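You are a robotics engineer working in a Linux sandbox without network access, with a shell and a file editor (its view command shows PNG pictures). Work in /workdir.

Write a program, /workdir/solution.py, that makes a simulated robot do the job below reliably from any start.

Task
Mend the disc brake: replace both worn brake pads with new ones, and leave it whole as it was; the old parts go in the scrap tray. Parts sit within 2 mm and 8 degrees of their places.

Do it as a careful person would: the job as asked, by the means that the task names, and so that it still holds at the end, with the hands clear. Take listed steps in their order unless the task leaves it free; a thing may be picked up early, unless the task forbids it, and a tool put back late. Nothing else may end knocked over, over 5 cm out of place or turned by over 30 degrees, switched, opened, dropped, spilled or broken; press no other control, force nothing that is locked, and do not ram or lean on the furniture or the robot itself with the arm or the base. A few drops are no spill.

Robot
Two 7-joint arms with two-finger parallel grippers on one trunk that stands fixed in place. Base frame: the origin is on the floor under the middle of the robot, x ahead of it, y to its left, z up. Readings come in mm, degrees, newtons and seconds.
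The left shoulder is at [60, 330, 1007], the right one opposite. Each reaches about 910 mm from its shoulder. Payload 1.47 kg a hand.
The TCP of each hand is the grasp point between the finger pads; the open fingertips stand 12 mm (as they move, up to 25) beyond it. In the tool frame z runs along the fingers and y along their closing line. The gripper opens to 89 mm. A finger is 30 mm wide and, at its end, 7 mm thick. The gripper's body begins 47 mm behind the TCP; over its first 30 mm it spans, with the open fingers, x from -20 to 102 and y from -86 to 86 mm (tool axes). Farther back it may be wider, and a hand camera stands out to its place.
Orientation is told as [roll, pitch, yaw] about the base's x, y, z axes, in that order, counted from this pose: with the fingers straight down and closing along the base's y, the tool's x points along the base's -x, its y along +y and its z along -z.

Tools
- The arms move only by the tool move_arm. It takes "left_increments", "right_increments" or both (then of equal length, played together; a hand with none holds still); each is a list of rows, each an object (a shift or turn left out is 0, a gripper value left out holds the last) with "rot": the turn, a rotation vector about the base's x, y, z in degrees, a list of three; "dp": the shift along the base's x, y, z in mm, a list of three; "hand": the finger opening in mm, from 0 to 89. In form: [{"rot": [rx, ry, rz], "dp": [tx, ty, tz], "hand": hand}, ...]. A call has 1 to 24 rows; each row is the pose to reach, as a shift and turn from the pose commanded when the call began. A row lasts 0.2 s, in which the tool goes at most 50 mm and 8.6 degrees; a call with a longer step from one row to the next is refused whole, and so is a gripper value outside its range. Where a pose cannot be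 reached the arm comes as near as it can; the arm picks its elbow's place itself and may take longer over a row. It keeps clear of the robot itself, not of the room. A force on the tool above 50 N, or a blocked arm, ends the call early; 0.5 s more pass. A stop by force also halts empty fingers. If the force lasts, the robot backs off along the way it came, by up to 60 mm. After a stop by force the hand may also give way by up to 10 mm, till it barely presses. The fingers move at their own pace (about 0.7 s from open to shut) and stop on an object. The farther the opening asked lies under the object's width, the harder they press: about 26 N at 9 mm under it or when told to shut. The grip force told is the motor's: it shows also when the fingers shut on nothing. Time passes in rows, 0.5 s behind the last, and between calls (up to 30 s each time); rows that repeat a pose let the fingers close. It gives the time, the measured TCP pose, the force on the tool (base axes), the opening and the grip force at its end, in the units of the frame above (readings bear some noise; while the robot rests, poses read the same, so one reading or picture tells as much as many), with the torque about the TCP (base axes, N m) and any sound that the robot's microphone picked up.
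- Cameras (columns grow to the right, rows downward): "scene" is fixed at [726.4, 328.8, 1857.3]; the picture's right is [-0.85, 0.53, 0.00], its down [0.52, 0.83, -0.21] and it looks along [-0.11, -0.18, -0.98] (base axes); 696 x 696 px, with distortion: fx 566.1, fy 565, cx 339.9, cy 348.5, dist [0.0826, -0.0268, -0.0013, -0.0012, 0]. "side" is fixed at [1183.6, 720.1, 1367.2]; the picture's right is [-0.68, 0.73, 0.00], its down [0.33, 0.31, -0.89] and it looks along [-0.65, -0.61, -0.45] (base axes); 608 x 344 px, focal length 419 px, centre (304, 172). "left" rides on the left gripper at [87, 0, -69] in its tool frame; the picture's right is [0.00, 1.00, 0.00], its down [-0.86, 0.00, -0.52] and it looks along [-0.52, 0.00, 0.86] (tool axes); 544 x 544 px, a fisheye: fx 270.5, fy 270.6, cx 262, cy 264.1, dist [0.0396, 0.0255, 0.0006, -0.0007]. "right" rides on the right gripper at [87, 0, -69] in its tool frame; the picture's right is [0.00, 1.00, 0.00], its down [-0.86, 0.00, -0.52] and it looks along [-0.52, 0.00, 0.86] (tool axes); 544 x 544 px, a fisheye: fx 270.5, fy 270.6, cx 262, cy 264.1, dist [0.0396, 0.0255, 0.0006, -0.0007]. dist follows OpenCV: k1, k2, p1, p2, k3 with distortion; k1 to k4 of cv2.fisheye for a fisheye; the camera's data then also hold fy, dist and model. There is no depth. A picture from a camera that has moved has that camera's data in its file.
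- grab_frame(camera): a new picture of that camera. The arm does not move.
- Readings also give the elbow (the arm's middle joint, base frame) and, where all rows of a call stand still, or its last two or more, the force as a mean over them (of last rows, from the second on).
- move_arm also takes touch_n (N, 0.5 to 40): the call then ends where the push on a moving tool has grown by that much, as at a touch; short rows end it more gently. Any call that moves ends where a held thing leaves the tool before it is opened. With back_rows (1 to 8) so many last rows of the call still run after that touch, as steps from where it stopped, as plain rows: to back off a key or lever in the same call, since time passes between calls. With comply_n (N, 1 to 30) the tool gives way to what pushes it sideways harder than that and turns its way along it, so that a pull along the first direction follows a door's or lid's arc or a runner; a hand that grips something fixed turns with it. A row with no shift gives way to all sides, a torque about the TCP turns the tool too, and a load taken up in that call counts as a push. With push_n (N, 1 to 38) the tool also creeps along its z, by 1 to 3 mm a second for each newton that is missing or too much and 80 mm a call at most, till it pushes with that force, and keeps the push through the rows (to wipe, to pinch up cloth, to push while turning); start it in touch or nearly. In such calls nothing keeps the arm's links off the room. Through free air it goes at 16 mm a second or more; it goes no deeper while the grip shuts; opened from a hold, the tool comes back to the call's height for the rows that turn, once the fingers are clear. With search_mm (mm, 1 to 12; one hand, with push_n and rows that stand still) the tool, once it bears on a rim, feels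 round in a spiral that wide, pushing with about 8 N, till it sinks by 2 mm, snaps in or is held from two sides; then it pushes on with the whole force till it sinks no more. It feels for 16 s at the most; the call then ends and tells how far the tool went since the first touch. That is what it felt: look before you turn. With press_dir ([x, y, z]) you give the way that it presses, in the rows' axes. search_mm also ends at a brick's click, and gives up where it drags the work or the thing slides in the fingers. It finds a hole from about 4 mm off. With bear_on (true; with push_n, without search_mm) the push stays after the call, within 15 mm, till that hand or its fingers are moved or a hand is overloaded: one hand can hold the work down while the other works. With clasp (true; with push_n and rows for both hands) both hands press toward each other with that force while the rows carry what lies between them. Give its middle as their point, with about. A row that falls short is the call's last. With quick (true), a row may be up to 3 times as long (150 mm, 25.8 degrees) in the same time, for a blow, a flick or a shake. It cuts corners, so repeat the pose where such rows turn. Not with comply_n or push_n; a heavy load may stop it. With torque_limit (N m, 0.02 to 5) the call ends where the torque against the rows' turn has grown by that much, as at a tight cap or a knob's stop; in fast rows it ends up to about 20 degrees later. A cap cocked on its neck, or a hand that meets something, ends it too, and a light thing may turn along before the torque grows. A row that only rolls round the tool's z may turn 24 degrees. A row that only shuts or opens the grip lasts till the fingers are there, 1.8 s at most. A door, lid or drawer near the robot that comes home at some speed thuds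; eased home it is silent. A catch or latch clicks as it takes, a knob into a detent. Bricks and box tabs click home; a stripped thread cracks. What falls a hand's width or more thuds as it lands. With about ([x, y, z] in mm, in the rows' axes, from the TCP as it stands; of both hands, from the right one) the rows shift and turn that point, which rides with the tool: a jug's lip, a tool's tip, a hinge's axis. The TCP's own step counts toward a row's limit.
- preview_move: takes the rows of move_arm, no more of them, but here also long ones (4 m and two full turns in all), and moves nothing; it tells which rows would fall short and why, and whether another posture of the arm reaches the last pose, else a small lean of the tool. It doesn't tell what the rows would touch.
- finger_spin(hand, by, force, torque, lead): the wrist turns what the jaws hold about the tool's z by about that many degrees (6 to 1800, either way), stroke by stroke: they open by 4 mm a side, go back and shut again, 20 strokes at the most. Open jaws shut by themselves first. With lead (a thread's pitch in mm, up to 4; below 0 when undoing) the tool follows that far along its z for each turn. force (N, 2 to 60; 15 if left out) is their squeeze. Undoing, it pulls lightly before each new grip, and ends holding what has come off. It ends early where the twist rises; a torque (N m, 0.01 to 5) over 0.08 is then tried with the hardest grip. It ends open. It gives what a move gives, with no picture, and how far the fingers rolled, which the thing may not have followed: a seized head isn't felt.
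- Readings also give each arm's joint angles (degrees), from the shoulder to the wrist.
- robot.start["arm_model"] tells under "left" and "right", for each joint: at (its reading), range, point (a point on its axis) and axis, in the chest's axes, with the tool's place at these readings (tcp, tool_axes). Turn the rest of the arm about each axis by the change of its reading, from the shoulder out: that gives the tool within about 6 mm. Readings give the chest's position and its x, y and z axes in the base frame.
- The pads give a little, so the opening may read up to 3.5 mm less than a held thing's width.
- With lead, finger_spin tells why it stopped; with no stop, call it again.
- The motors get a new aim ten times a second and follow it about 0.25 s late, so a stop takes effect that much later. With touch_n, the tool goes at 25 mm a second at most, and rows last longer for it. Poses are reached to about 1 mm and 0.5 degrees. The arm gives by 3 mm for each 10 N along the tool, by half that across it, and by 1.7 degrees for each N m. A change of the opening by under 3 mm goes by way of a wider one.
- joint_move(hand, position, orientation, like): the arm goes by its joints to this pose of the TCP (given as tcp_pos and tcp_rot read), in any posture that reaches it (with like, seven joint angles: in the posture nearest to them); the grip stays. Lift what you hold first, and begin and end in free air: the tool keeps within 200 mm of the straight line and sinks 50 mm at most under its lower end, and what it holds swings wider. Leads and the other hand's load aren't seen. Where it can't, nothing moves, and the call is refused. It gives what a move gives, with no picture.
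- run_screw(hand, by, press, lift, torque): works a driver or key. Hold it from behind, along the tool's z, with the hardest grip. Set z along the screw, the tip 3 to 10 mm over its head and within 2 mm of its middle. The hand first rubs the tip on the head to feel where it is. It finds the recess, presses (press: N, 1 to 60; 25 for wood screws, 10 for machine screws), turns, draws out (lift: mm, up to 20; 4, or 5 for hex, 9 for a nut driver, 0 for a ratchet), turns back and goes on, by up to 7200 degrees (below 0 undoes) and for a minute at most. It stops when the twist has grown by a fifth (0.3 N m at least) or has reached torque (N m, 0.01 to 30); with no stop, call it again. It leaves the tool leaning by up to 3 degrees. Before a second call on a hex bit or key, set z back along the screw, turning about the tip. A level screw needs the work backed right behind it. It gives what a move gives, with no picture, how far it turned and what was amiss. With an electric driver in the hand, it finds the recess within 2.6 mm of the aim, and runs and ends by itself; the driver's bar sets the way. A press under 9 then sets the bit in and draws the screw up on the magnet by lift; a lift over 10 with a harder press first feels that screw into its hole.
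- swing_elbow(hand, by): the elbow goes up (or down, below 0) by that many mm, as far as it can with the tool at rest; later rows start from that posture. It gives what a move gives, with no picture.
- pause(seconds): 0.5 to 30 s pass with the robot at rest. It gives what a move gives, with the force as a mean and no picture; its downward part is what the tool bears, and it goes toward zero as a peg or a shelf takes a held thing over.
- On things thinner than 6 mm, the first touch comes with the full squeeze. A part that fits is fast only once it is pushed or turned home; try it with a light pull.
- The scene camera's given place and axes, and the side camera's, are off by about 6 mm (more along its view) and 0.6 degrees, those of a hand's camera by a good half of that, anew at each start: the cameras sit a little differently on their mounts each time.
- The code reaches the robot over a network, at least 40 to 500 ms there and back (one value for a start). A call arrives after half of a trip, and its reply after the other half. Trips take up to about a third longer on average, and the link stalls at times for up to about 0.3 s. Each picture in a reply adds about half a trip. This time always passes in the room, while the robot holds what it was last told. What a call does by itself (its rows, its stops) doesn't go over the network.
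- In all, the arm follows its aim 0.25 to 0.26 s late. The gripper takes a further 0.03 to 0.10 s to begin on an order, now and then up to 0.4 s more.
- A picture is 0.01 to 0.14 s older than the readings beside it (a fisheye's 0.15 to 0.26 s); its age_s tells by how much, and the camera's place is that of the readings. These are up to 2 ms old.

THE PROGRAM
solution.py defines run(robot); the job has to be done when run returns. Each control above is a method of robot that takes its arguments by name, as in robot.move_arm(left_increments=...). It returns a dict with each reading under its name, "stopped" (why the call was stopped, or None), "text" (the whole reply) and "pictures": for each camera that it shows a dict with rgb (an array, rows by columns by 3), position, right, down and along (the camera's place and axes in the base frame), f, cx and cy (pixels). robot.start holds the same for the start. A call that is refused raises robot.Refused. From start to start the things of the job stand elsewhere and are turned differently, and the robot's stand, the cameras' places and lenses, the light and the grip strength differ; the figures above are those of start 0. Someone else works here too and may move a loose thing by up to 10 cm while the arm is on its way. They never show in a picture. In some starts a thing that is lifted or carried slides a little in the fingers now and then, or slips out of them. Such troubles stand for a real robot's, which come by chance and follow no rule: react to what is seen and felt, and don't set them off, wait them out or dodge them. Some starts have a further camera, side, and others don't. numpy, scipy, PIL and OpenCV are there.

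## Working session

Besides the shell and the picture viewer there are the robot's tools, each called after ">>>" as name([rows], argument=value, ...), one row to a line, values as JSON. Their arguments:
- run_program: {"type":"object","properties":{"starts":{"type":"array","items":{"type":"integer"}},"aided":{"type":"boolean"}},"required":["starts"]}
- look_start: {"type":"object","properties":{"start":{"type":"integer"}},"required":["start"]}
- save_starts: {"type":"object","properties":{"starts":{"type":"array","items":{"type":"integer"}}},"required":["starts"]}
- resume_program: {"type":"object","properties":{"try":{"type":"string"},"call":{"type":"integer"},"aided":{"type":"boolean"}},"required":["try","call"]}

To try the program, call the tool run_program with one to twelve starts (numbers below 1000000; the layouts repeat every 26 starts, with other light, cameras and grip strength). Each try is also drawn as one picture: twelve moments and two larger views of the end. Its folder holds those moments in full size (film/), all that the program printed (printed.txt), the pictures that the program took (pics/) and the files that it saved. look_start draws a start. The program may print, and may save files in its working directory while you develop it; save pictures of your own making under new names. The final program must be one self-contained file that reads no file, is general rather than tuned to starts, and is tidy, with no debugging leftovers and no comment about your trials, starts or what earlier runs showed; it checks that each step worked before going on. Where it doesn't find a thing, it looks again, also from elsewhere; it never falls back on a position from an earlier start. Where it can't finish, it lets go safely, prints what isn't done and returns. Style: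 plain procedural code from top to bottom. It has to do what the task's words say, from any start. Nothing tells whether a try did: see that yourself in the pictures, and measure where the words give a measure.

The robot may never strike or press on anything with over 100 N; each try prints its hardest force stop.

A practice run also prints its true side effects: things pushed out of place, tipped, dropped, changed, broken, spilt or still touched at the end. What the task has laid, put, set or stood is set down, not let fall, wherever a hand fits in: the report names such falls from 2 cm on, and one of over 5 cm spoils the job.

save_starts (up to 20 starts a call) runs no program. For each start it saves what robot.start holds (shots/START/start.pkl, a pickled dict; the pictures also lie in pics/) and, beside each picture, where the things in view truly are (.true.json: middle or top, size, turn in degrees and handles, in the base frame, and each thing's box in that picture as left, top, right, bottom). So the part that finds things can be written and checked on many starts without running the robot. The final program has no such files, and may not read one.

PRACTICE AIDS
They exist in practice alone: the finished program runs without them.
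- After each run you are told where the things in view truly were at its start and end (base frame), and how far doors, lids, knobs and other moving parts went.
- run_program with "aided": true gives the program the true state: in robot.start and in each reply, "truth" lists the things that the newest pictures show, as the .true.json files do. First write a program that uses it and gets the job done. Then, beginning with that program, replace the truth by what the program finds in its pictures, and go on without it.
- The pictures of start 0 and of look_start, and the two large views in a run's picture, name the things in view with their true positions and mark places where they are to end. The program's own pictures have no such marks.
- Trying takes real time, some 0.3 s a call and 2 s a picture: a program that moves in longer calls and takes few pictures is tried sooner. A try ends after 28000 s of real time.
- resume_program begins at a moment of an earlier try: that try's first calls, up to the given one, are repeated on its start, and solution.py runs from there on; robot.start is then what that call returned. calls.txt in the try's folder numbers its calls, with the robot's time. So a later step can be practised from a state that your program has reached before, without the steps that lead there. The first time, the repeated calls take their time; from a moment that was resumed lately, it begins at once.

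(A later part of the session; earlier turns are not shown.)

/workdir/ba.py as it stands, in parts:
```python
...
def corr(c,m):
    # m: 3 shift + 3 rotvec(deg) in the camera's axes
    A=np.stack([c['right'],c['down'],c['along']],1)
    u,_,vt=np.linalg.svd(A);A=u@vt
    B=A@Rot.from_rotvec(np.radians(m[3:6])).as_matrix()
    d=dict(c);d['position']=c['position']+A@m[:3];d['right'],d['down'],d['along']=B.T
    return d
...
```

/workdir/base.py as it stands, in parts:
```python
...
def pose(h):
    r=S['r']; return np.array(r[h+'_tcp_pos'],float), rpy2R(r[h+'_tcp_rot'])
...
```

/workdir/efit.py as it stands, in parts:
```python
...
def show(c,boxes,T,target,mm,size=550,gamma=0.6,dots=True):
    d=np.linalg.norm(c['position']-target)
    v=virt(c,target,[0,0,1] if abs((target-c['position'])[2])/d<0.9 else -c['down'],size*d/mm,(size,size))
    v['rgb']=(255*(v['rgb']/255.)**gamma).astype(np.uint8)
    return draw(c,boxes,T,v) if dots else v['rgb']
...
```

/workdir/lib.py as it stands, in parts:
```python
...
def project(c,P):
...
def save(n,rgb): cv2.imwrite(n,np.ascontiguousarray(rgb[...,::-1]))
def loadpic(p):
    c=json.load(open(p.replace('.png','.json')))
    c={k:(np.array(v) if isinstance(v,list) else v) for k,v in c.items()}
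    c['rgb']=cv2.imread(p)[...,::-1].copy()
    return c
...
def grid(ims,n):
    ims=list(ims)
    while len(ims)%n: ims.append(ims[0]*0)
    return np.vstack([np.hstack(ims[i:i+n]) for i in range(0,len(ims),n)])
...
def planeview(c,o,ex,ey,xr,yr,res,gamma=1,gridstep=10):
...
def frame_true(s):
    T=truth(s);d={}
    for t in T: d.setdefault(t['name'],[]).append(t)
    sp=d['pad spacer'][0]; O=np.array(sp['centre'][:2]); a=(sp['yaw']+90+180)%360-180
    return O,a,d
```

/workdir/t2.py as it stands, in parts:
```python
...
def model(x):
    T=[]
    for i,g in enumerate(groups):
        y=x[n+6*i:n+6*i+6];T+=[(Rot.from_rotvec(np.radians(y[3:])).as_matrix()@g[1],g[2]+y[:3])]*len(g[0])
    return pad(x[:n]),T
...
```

```bash
mkdir -p /workdir/src; cd /workdir; cat > src/a_geometry.py <<'E'
"""Mend the disc brake: pin and spacer out, worn pads to the scrap tray, new pads, spacer and pin in.

Lengths are mm, angles degrees, forces newtons. A pose is a 4x4 matrix. A box is a pose whose last
row holds its half sizes; every solid is a stack of boxes.
"""
import itertools

import cv2
import numpy as np
from scipy.optimize import least_squares
from scipy.spatial.transform import Rotation

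X, Y, Z = np.eye(3)
HANDS = ("left", "right")
world = {}


class Trouble(Exception):
    """A step did not work."""


# ---------------------------------------------------------------- poses and boxes

def shift(x, y=0.0, z=0.0):
    poses = np.tile(np.eye(4), np.broadcast(x, y, z).shape + (1, 1))
    poses[..., 0, 3], poses[..., 1, 3], poses[..., 2, 3] = x, y, z
    return poses


def turn(axis, degrees=1.0):
    vectors = np.radians(np.asarray(degrees, float))[..., None] * np.asarray(axis, float)
    poses = np.tile(np.eye(4), (vectors.size // 3, 1, 1))
    poses[:, :3, :3] = Rotation.from_rotvec(vectors.reshape(-1, 3)).as_matrix()
    return poses.reshape(vectors.shape[:-1] + (4, 4))


def nudge(values):
    """Pose from three shifts and a rotation vector."""
    values = np.asarray(values, float)
    return shift(values[..., 0], values[..., 1], values[..., 2]) @ turn(values[..., 3:6])


def inverse(poses):
    return np.linalg.inv(poses)


def carry(pose, points):
    return np.asarray(points, float) @ np.swapaxes(pose[..., :3, :3], -1, -2) + (
        pose[:3, 3] if pose.ndim == 2 else pose[..., None, :3, 3])


def difference(first, second):
    """Shift and rotation vector, in base axes, that lead from the first pose to the second."""
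    rotation = second[..., :3, :3] @ np.swapaxes(first[..., :3, :3], -1, -2)
    vector = Rotation.from_matrix(rotation.reshape(-1, 3, 3)).as_rotvec(degrees=True)
    return second[..., :3, 3] - first[..., :3, 3], vector.reshape(rotation.shape[:-1])


def length(vectors):
    return np.linalg.norm(vectors, axis=-1)


def unit(vectors):
    return vectors / (length(vectors)[..., None] + 1e-12)


def combinations(*choices):
    """One array for each list of choices, running through all their combinations."""
    return np.array(list(itertools.product(*choices)), float).T


def solid(*spans):
    """Boxes from rows of (x0, x1, y0, y1, z0, z1)."""
    spans = np.array(spans, float).reshape(-1, 3, 2)
    boxes = shift(*spans.mean(2).T)
    boxes[:, 3, :3] = np.abs(spans[..., 1] - spans[..., 0]) / 2
    return boxes


def placed(poses, boxes):
    moved = np.empty(np.broadcast_shapes(poses[..., None, :, :].shape, boxes.shape))
    moved[..., :3, :] = poses[..., None, :3, :3] @ boxes[..., :3, :]
    moved[..., :3, 3] += poses[..., None, :3, 3]
    moved[..., 3, :] = boxes[..., 3, :]
    return moved


def grown(boxes, margin):
    boxes = boxes.copy()
    boxes[..., 3, :3] += margin
    return boxes


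def join(*solids):
    return np.concatenate([np.empty((0, 4, 4)), *solids])


def clearance(moving, fixed, enough=30.0):
    """Least gap between each of the moving solids and the fixed one, by separating axes."""
    gaps = np.full(len(moving), float(enough))
    local = np.einsum("nkc,mca->nkma", moving[..., :3, 3], fixed[:, :3, :3], optimize=True)
    local -= np.einsum("mc,mca->ma", fixed[:, :3, 3], fixed[:, :3, :3])
    apart = length(np.maximum(np.abs(local) - fixed[:, 3, :3], 0))
    n, k, m = np.nonzero(apart < length(moving[..., 3, :3])[..., None] + enough)
    t, ha, hb = local[n, k, m], fixed[m, 3, :3], moving[n, k, 3, :3]
    R = np.swapaxes(fixed[m, :3, :3], 1, 2) @ moving[n, k, :3, :3]
    A = np.abs(R)
    best = (np.abs(t) - ha - (A * hb[:, None]).sum(2)).max(1)
    best = np.maximum(best, (np.abs((t[..., None] * R).sum(1)) - hb - (A * ha[..., None]).sum(1)).max(1))
    near = best < enough
    n, t, ha, hb, R, A, best = (a[near] for a in (n, t, ha, hb, R, A, best))
    one, two = [1, 2, 0], [2, 0, 1]
    across = (np.abs(t[:, two, None] * R[:, one] - t[:, one, None] * R[:, two])
              - ha[:, one, None] * A[:, two] - ha[:, two, None] * A[:, one]
              - hb[:, None, one] * A[:, :, two] - hb[:, None, two] * A[:, :, one])
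    across = np.where(A < 0.999, across / np.sqrt(np.maximum(1 - R * R, 1e-6)), -np.inf)
    np.minimum.at(gaps, n, np.maximum(best, across.max((1, 2), initial=-np.inf)))
    return gaps


def trace(origins, directions, boxes):
    """Where each ray enters and leaves each box, in lengths of its direction."""
    enter, leave = -np.inf, np.inf
    for k in range(3):
        axis, half = boxes[:, :3, k], boxes[:, 3, k]
        start = origins @ axis.T - (boxes[:, :3, 3] * axis).sum(1)
        rate = 1 / (directions @ axis.T + 1e-9)
        middle, spread = -start * rate, half * np.abs(rate)
        enter, leave = np.maximum(enter, middle - spread), np.minimum(leave, middle + spread)
    return enter, leave


def hidden(points, eye, boxes):
    enter, leave = trace(points, eye - points, grown(boxes, -0.15))
    return ((enter < leave) & (leave > 0) & (enter < 1)).any(-1)

E
cat > src/c_arm.py <<'E'

# ---------------------------------------------------------------- the arms

def tip_length(opening):
    """How far the fingertips stand beyond the TCP."""
    return np.sqrt(55.0 ** 2 - (opening / 2 - 9) ** 2) - 29.7


def gripper(opening):
    """The hand in the tool frame. Its first four boxes are the fingertips."""
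    tip, inner = tip_length(opening), opening / 2
    finger = [(12.5, 7, tip - 11, tip), (15, 7, tip - 11, tip - 2.5), (15, 13, tip - 40, tip - 11),
              (16, 19, tip - 62, tip - 40)]
    return solid(*[(-x, x, side * inner, side * (inner + y), z0, z1)
                   for x, y, z0, z1 in finger for side in (-1, 1)],
                 (-20, 20, -inner - 45, inner + 45, -80, tip - 62),
                 (-30, 30, -56, 56, -110, -45), (-40, 40, -58, 58, -190, -110),
                 (-64, -30, -25, 25, -120, -80), (66, 112, -20, 20, -100, -58),
                 (30, 85, -14, 14, -128, -82))


def link(start, end, across, half_width, half_depth, overhang):
    along = unit(end - start)
    across = unit(across - along * (across @ along))
    box = shift(*(start + end) / 2)
    box[:3, :3] = np.stack([along, across, np.cross(along, across)], 1)
    box[3, :3] = length(end - start) / 2 + overhang, half_width, half_depth
    return box


def build_arm(model, chest):
    points, axes = carry(chest, model["point"]), unit(np.array(model["axis"]) @ chest[:3, :3].T)
    twists = np.zeros((7, 4, 4))
    twists[:, :3, :3] = np.cross(np.eye(3), axes[:, None])
    twists[:, :3, 3] = np.cross(points, axes)
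    tool = shift(*model["tcp"])
    tool[:3, :3] = Rotation.from_matrix(np.array(model["tool_axes"]).T).as_matrix()
    tool = chest @ tool
    shoulder, elbow, wrist, flange = points[1], points[3], points[5], points[6]
    links = np.array([link(shoulder, elbow, axes[3], 105, 70, 50), link(elbow, wrist, axes[5], 100, 75, 45),
                      link(wrist - 40 * tool[:3, 2], flange + 20 * tool[:3, 2], axes[5], 55, 55, 40)])
    return dict(at=np.array(model["at"]), range=np.array(model["range"]), points=points, axes=axes,
                twists=twists, tool=tool, links=links, mount=np.zeros(6), calibrated=False)


def link_frames(hand, joints):
    arm = world[hand]
    angles = np.radians(joints - arm["at"])[..., None, None]
    frames = np.eye(4) + np.sin(angles) * arm["twists"] + (1 - np.cos(angles)) * (arm["twists"] @ arm["twists"])
    for i in range(1, 7):
        frames[:, i] = frames[:, i - 1] @ frames[:, i]
    return frames


def tool_at(hand, joints):
    return link_frames(hand, joints)[:, 6] @ world[hand]["tool"]


def arm_boxes(hand, joints):
    frames = link_frames(hand, joints)[:, [2, 4, 5]]
    return placed(frames, world[hand]["links"][:, None])[:, :, 0]

E
cat > mk.sh <<'E'
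#!/bin/bash
cat /workdir/src/[a-y]_*.py > /workdir/main.py
E
chmod +x mk.sh; ./mk.sh
cat > dev.py <<'E'
import lib, numpy as np, cv2, itertools
from lib import start, frame_true, save, grid, loadpic
np.set_printoptions(precision=2,suppress=True,linewidth=200)
def wire(im,c,boxes,col,scale=1,off=(0,0)):
    for b in boxes:
        for ax in range(3):
            for s in itertools.product((-1,1),repeat=2):
                w=np.zeros((8,3));w[:,ax]=np.linspace(-1,1,8);w[:,[a for a in range(3) if a!=ax]]=s
                P=(w*b[3,:3])@b[:3,:3].T+b[:3,3]
                if ((P-c['position'])@c['along']).min()<10: continue
                uv=(lib.project(c,P)+.5)*scale-.5+off
                if np.abs(uv).max()<5000: cv2.polylines(im,[np.int32(uv*8)],False,col,1,cv2.LINE_AA,3)
E
cat > t3.py <<'E'
from dev import *
from main import *
ims=[]
for s,cam in ((0,'scene'),(8,'scene'),(15,'scene'),(14,'scene'),(42,'scene'),(4,'scene')):
    st=start(s);c=st['pictures'][cam];im=c['rgb'].copy()
    chest=shift(*st['chest position']);chest[:3,:3]=np.array(st['chest axes']).T
    for h in HANDS:
        world[h]=build_arm(st['arm_model'][h],chest);q=np.array([st[h+'_joint angles']])
        wire(im,c,arm_boxes(h,q)[0],(0,255,0));wire(im,c,placed(tool_at(h,q)[0],gripper(89)),(255,0,0))
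        print(tool_at(h,q+0)[0,:3,3],st[h+'_tcp_pos'])
    ims.append(im)
save('v/a.png',grid(ims,3))
E
python3 t3.py
```

```text
[ 368.68  131.5  1169.86] [368.7, 132.1, 1169.7]
[ 372.6  -121.49 1117.54] [372.3, -121.1, 1117.2]
[ 390.48   28.42 1081.1 ] [390.5, 28.7, 1080.8]
[ 293.86 -259.01 1204.28] [293.9, -259.1, 1203.9]
[ 350.44  174.54 1105.53] [350.5, 174.7, 1105.4]
[ 364.85 -142.89 1145.73] [364.6, -142.5, 1146.4]
[ 356.99  161.3  1101.96] [356.8, 161.4, 1101.8]
[ 351.05 -173.57 1204.25] [351.0, -173.7, 1204.0]
[ 368.14  132.27 1129.61] [368.4, 132.4, 1129.7]
[ 343.19 -188.53 1154.99] [343.3, -188.6, 1155.2]
[ 389.72  -38.62 1080.77] [389.9, -38.8, 1080.8]
[ 354.13 -496.15 1206.11] [354.3, -496.2, 1206.2]
```

View /workdir/v/a.png

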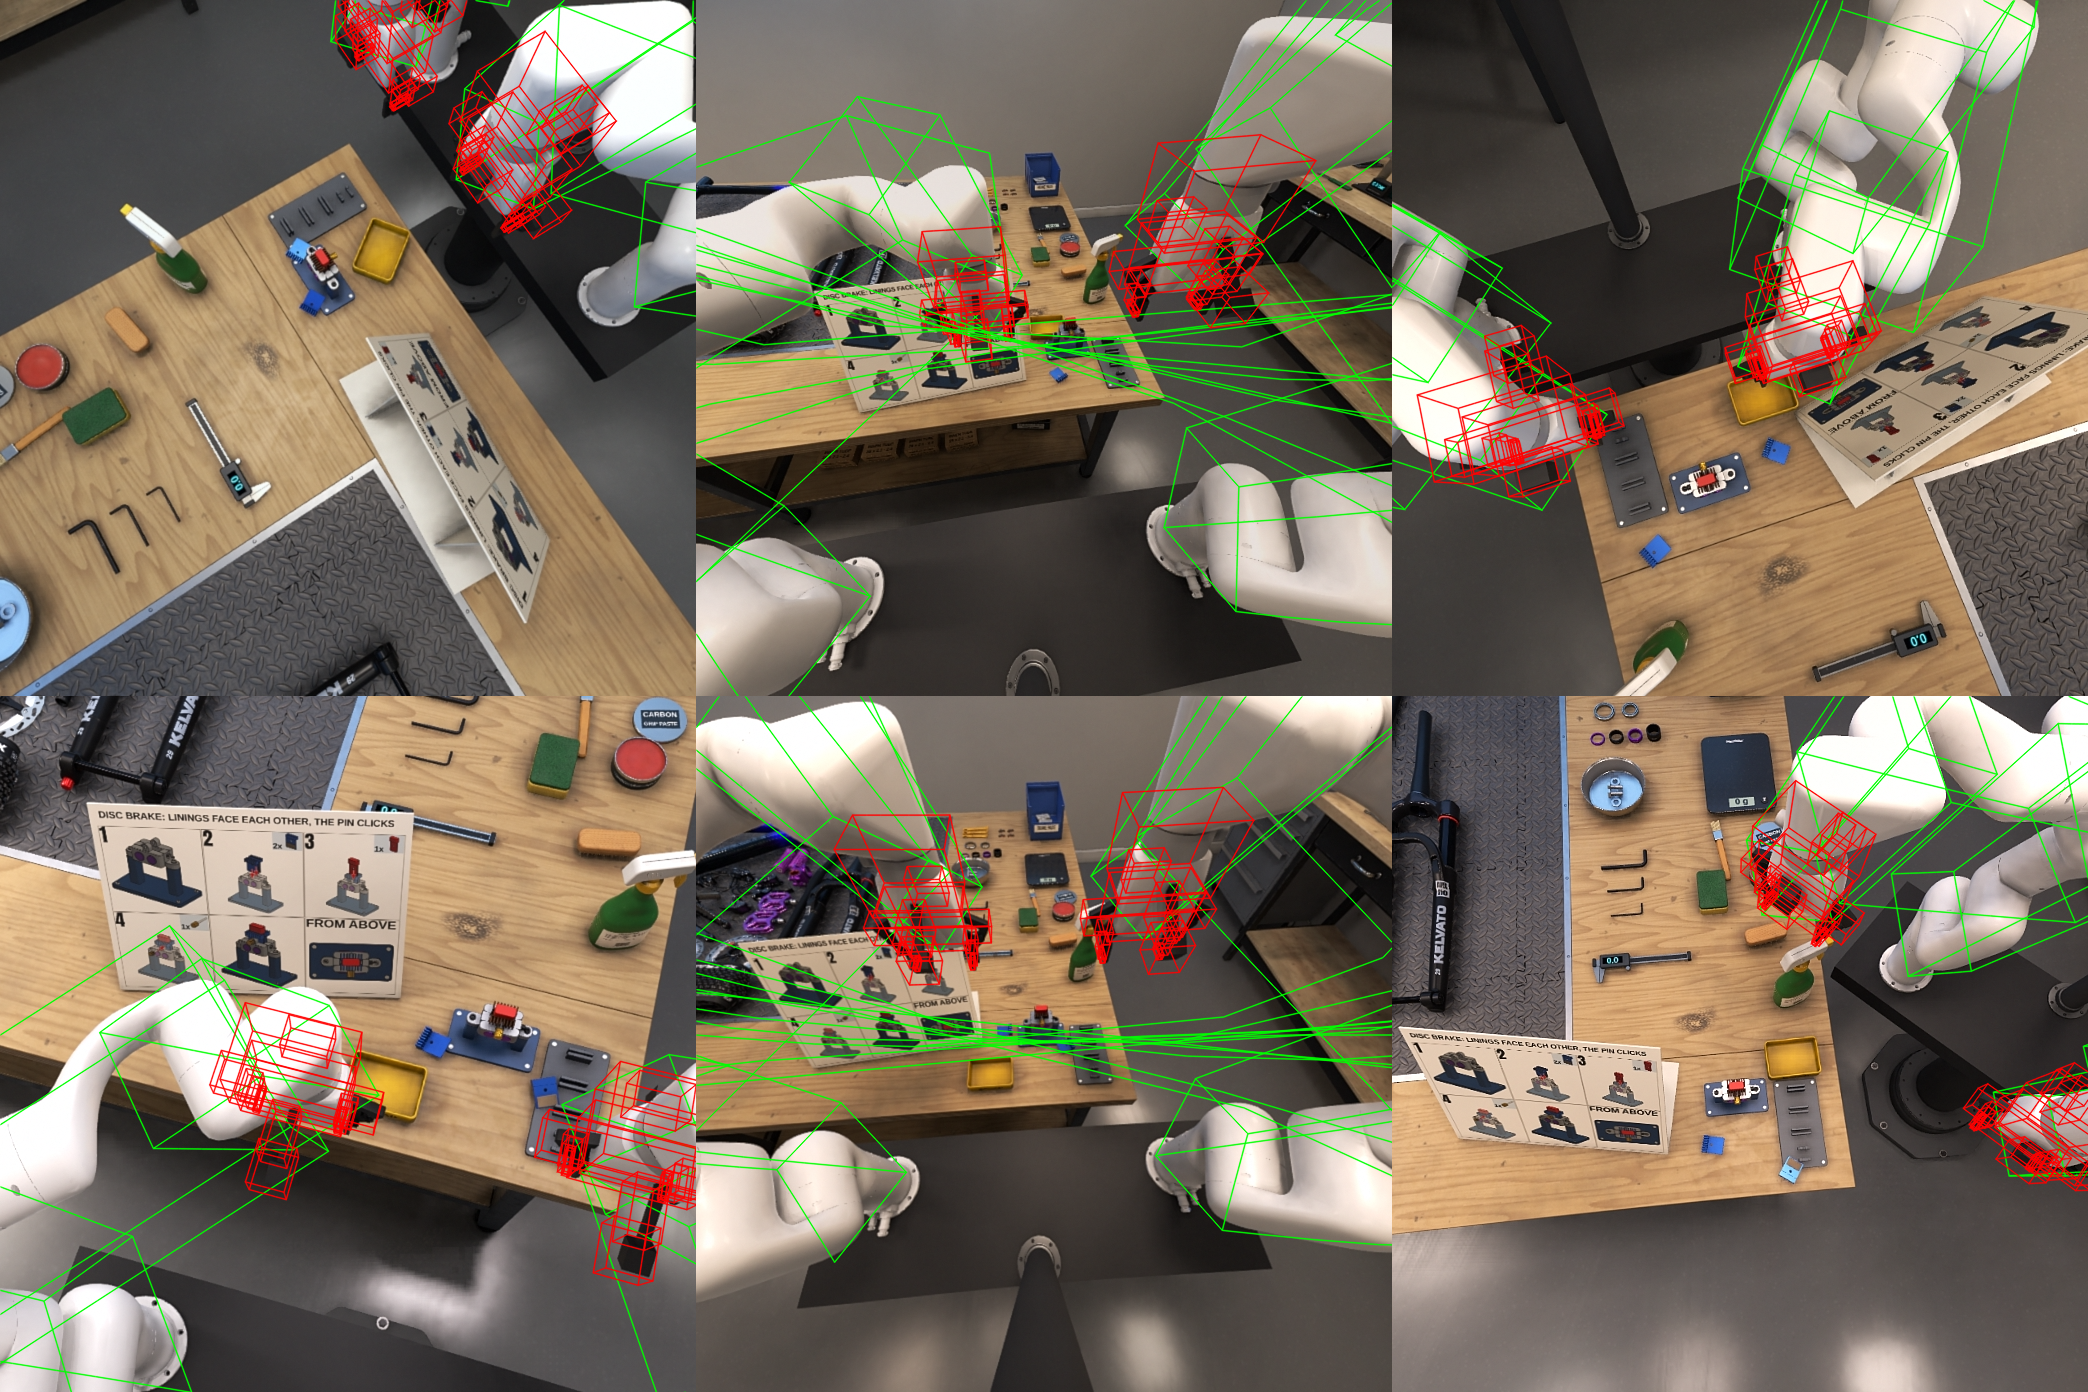

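```bash
cd /workdir; cat > t3.py <<'E'
from dev import *
ims=[]
for s,dx in ((14,0),(40,0),(43,0),(33,0)):
    O,a,d=frame_true(s)
    L=frame_true(s%26)[2]['leaflet'][0];c=start(s)['pictures']['scene']
    y=np.radians(L['yaw']);ex=np.array([np.cos(y),np.sin(y),0]);ey=np.array([-np.sin(y),np.cos(y),0]);C=np.array(L['centre'][:2]+[820])
    up=ey*np.sin(np.radians(30))+[0,0,np.cos(np.radians(30))]
    ims.append(lib.planeview(c,C-96.5*ey+[0,0,3],ex,up,(-240,240),(-20,330),2,1,20))
save('v/a.png',grid(ims,2))
E
python3 t3.py
```

```text
(no output)
```

View /workdir/v/a.png

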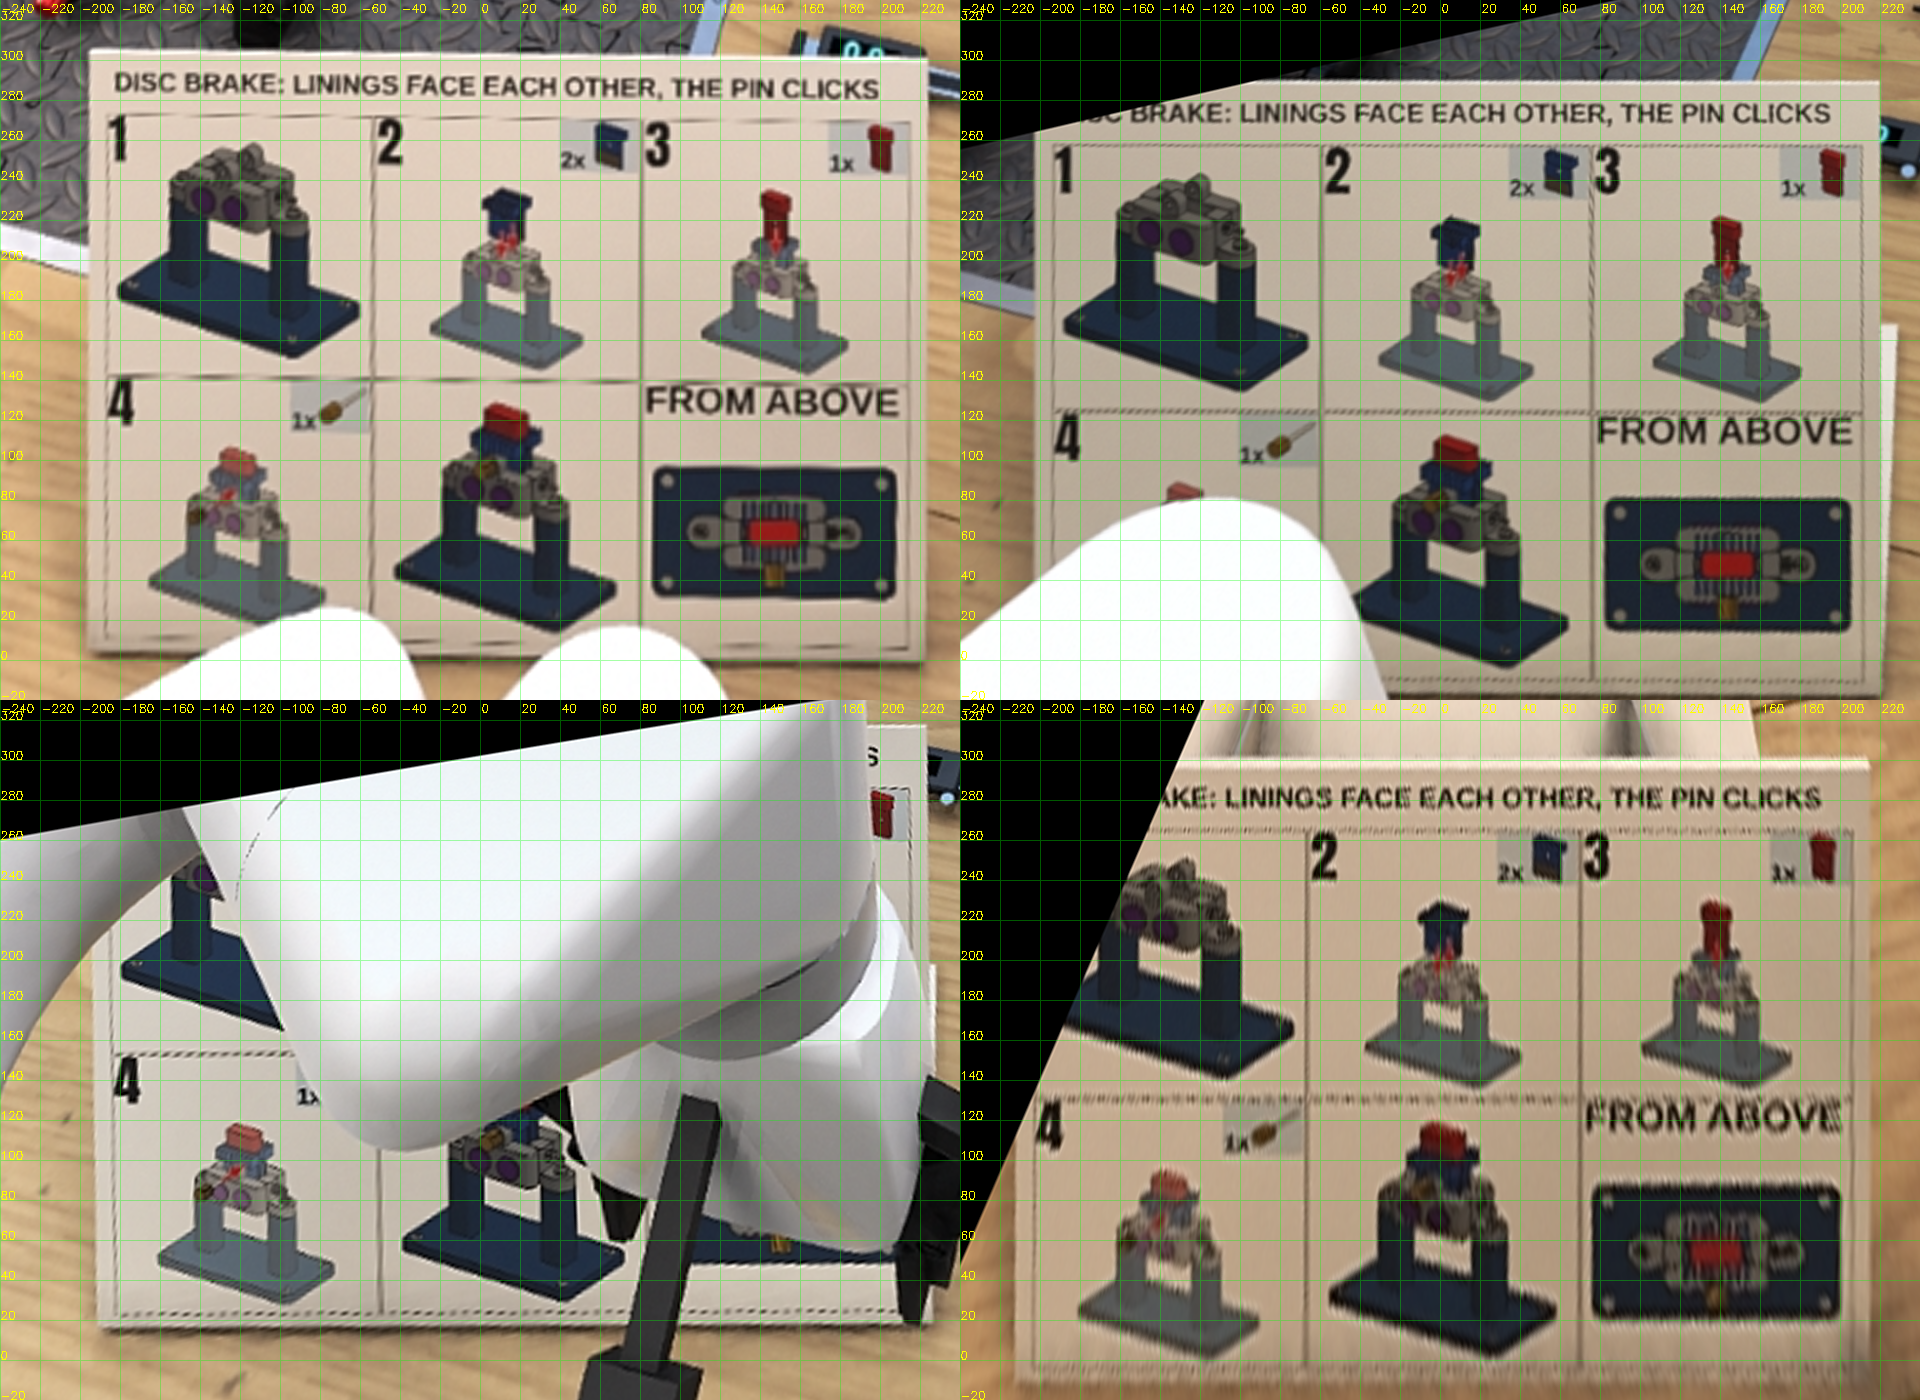

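```bash
cd /workdir; ls runs/009_start6 runs/009_start6/pics | head -80 | tr '\n' ' '; grep -n view runs/009_start6/printed.txt; cat t2.py
```

```text
runs/009_start6: calls.txt film film.png pics printed.txt solution.py  runs/009_start6/pics: 110_right.json 110_right.png 116_right.json 116_right.png 121_right.json 121_right.png 129_right.json 129_right.png 141_right.json 141_right.png 146_right.json 146_right.png 151_right.json 151_right.png 155_right.json 155_right.png 160_right.json 160_right.png 164_right.json 164_right.png 169_right.json 169_right.png 173_right.json 173_right.png 178_right.json 178_right.png 182_right.json 182_right.png 187_right.json 187_right.png 191_right.json 191_right.png 196_right.json 196_right.png 200_right.json 200_right.png 205_right.json 205_right.png 209_right.json 209_right.png 18:view [0, 0, 910] 90 45
20:view [0, 0, 910] -90 0
42:view [0, 0, 905] 0 0
44:view [0, 0, 905] 0 0
46:view [0, 0, 905] 0 45
48:view [0, 0, 905] 90 45
50:view [0, 0, 905] 90 0
52:view [0, 0, 905] 180 0
54:view [0, 0, 905] 45 40
56:view [-65, -125, 850] 90 50
58:view [-65, -125, 850] 45 45
60:view [-85, -125, 850] 0 50
62:view [5, -125, 860] 90 50
64:view [-65, -125, 860] 0 0
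66:view [62, -146, 826] 0 0
68:view [62, -146, 826] 74 45
70:view [62, -146, 826] -20 45
from efit import *
np.set_printoptions(precision=2,suppress=True,linewidth=150)
m=np.load('m006.npy')
L=lambda n,r='009': corr(loadpic(f'runs/{r}_start6/pics/{n:03d}_right.png'),m)
O=np.array([550,9.3,0])
d=dict(w=15.5,t=1.7,hz=32,W=17,hf=1.9,hb=0.3,fd=10,ft=1.8,lw=13.7,l0=0.7,l1=18,lt=1.0,H=42)
def pad(x,new=False):
    globals().update(zip(d,x))
    b=[[-w,w,-t,0,0,hz],[-W,W,-hf,hb,hz,H],[-lw,lw,-t-(2.2 if new else lt),-t,l0,l1]]
    for c in np.linspace(-W+ft/2,W-ft/2,8): b.append([c-ft/2,c+ft/2,hb,fd,hz,H])
    return np.array(b)
E=lambda *a: Rot.from_euler('zxz',a,degrees=True).as_matrix()
groups=[([L(116),L(121),L(76,'007')],E(0,0,-90),O+[6.6,0,890]),([L(129)],E(0,0,-90),O+[8.8,0,946]),
 ([L(178),L(182),L(196)],E(0,-8,-90),O+[-39.5,-125,828])]
C=[c for g in groups for c in g[0]]
n=len(d)
def model(x):
    T=[]
    for i,g in enumerate(groups):
        y=x[n+6*i:n+6*i+6];T+=[(Rot.from_rotvec(np.radians(y[3:])).as_matrix()@g[1],g[2]+y[:3])]*len(g[0])
    return pad(x[:n]),T
x=fit(C,model,np.r_[list(d.values()),np.zeros(6*len(groups))],(4,3,2,2,1.5,1.5))
print({k:round(float(v),2) for k,v in zip(d,x)});print(x[n:].reshape(-1,6))
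b,T=model(x)
save('v/a.png',grid([show(c,b,t,t[0]@[0,0,24]+t[1],60,480) for c,t in zip(C,T)],4))
```

```bash
cd /workdir; cat > t3.py <<'E'
from ba import *
m=np.load('m006.npy')
L=lambda n,r='009': corr(loadpic(f'runs/{r}_start6/pics/{n:03d}_right.png'),m)
O=np.array([550,9.3,0])
ims=[planeview(L(n),O+[0,0,z],[0,1,0],[-1,0,0],(-30,30),(-24,24),11,0.7,5) for n,z in ((146,908),(164,908),(169,908),(155,908),(160,908),(173,908))]
save('v/a.png',grid(ims,3))
E
python3 t3.py
```

```text
(no output)
```

View /workdir/v/a.png

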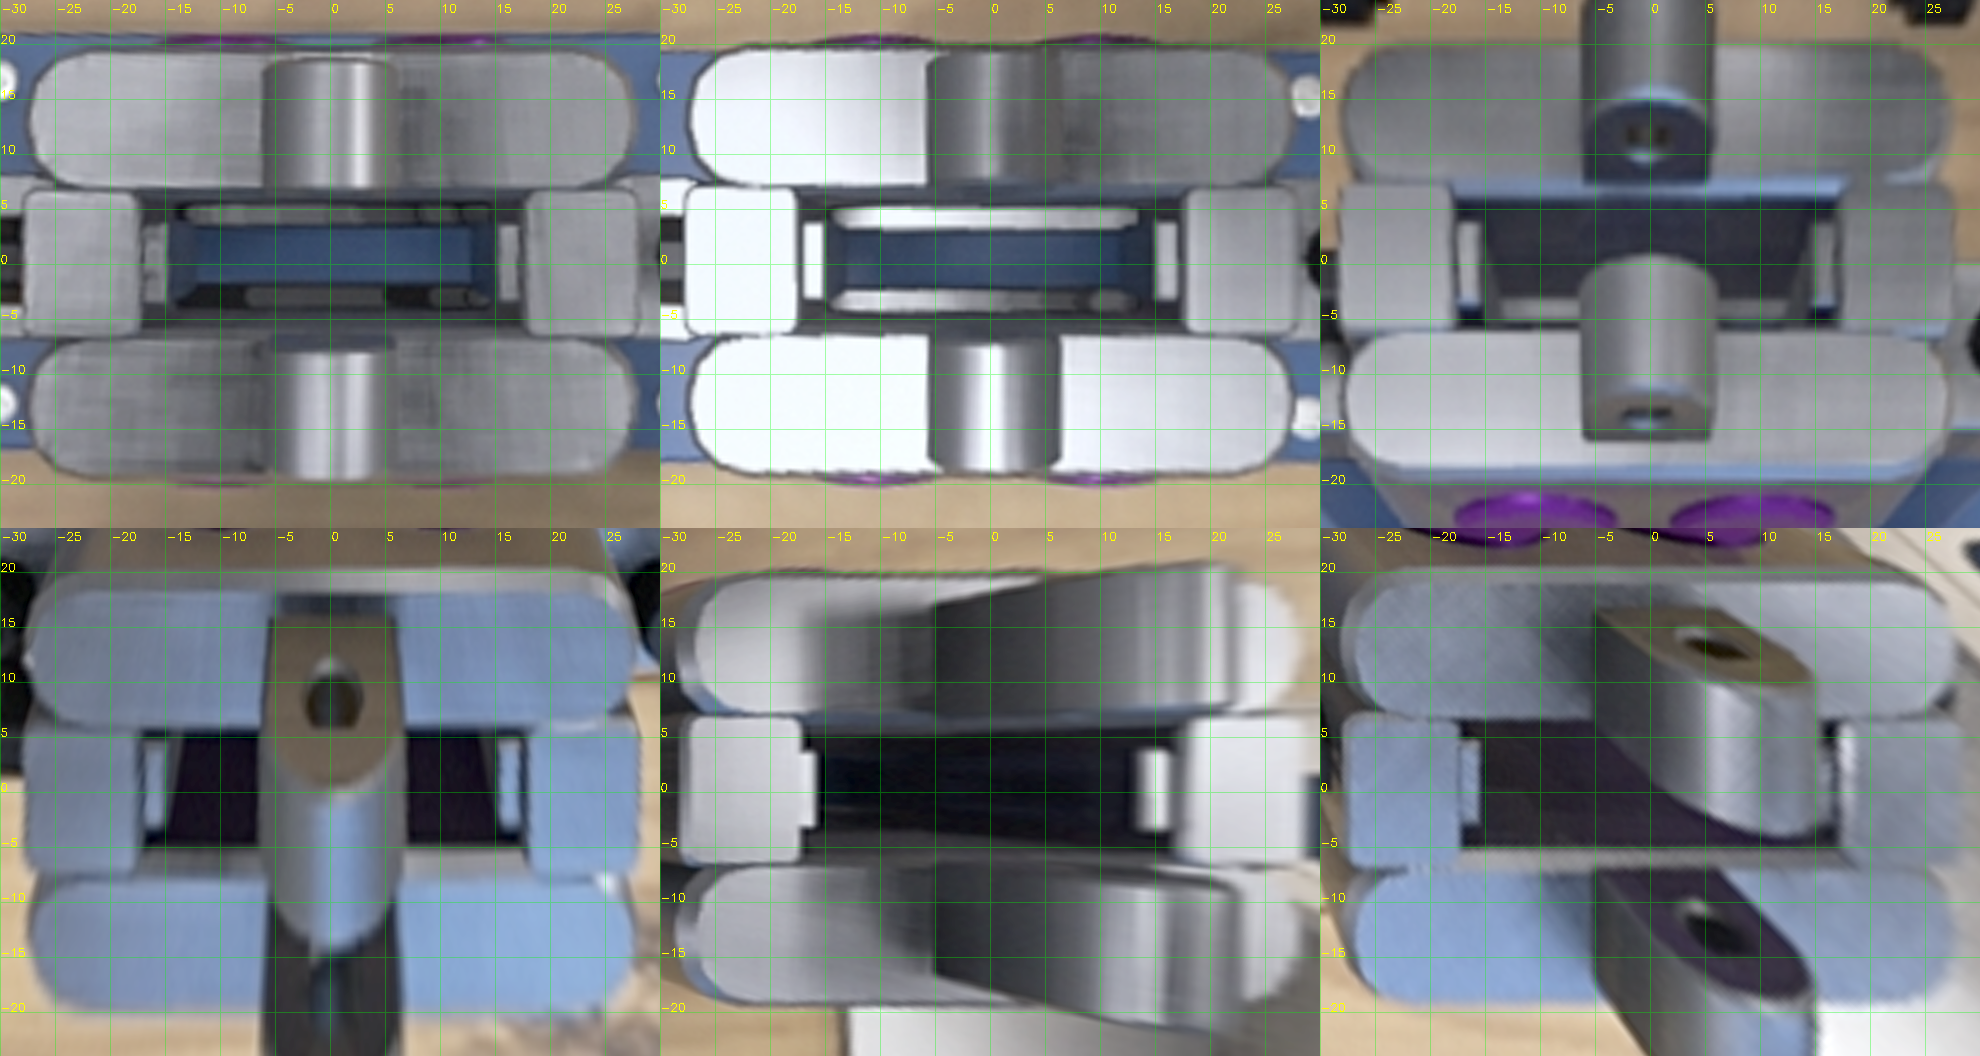

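```bash
cd /workdir; cat > t3.py <<'E'
from efit import *
m=np.load('m006.npy')
L=lambda n,r='009': corr(loadpic(f'runs/{r}_start6/pics/{n:03d}_right.png'),m)
O=np.array([550,9.3,0])
ims=[show(L(n),None,None,O+p,mm,500,0.6,False) for n,p,mm in ((129,[10,0,965],80),(200,[62,-146,826],70),(205,[62,-146,826],70),(209,[62,-146,826],70),(178,[-60,-125,848],100),(182,[-60,-125,848],100),(187,[-85,-125,848],80),(191,[5,-125,858],90))]
save('v/a.png',grid(ims,4))
E
python3 t3.py
```

```text
(no output)
```

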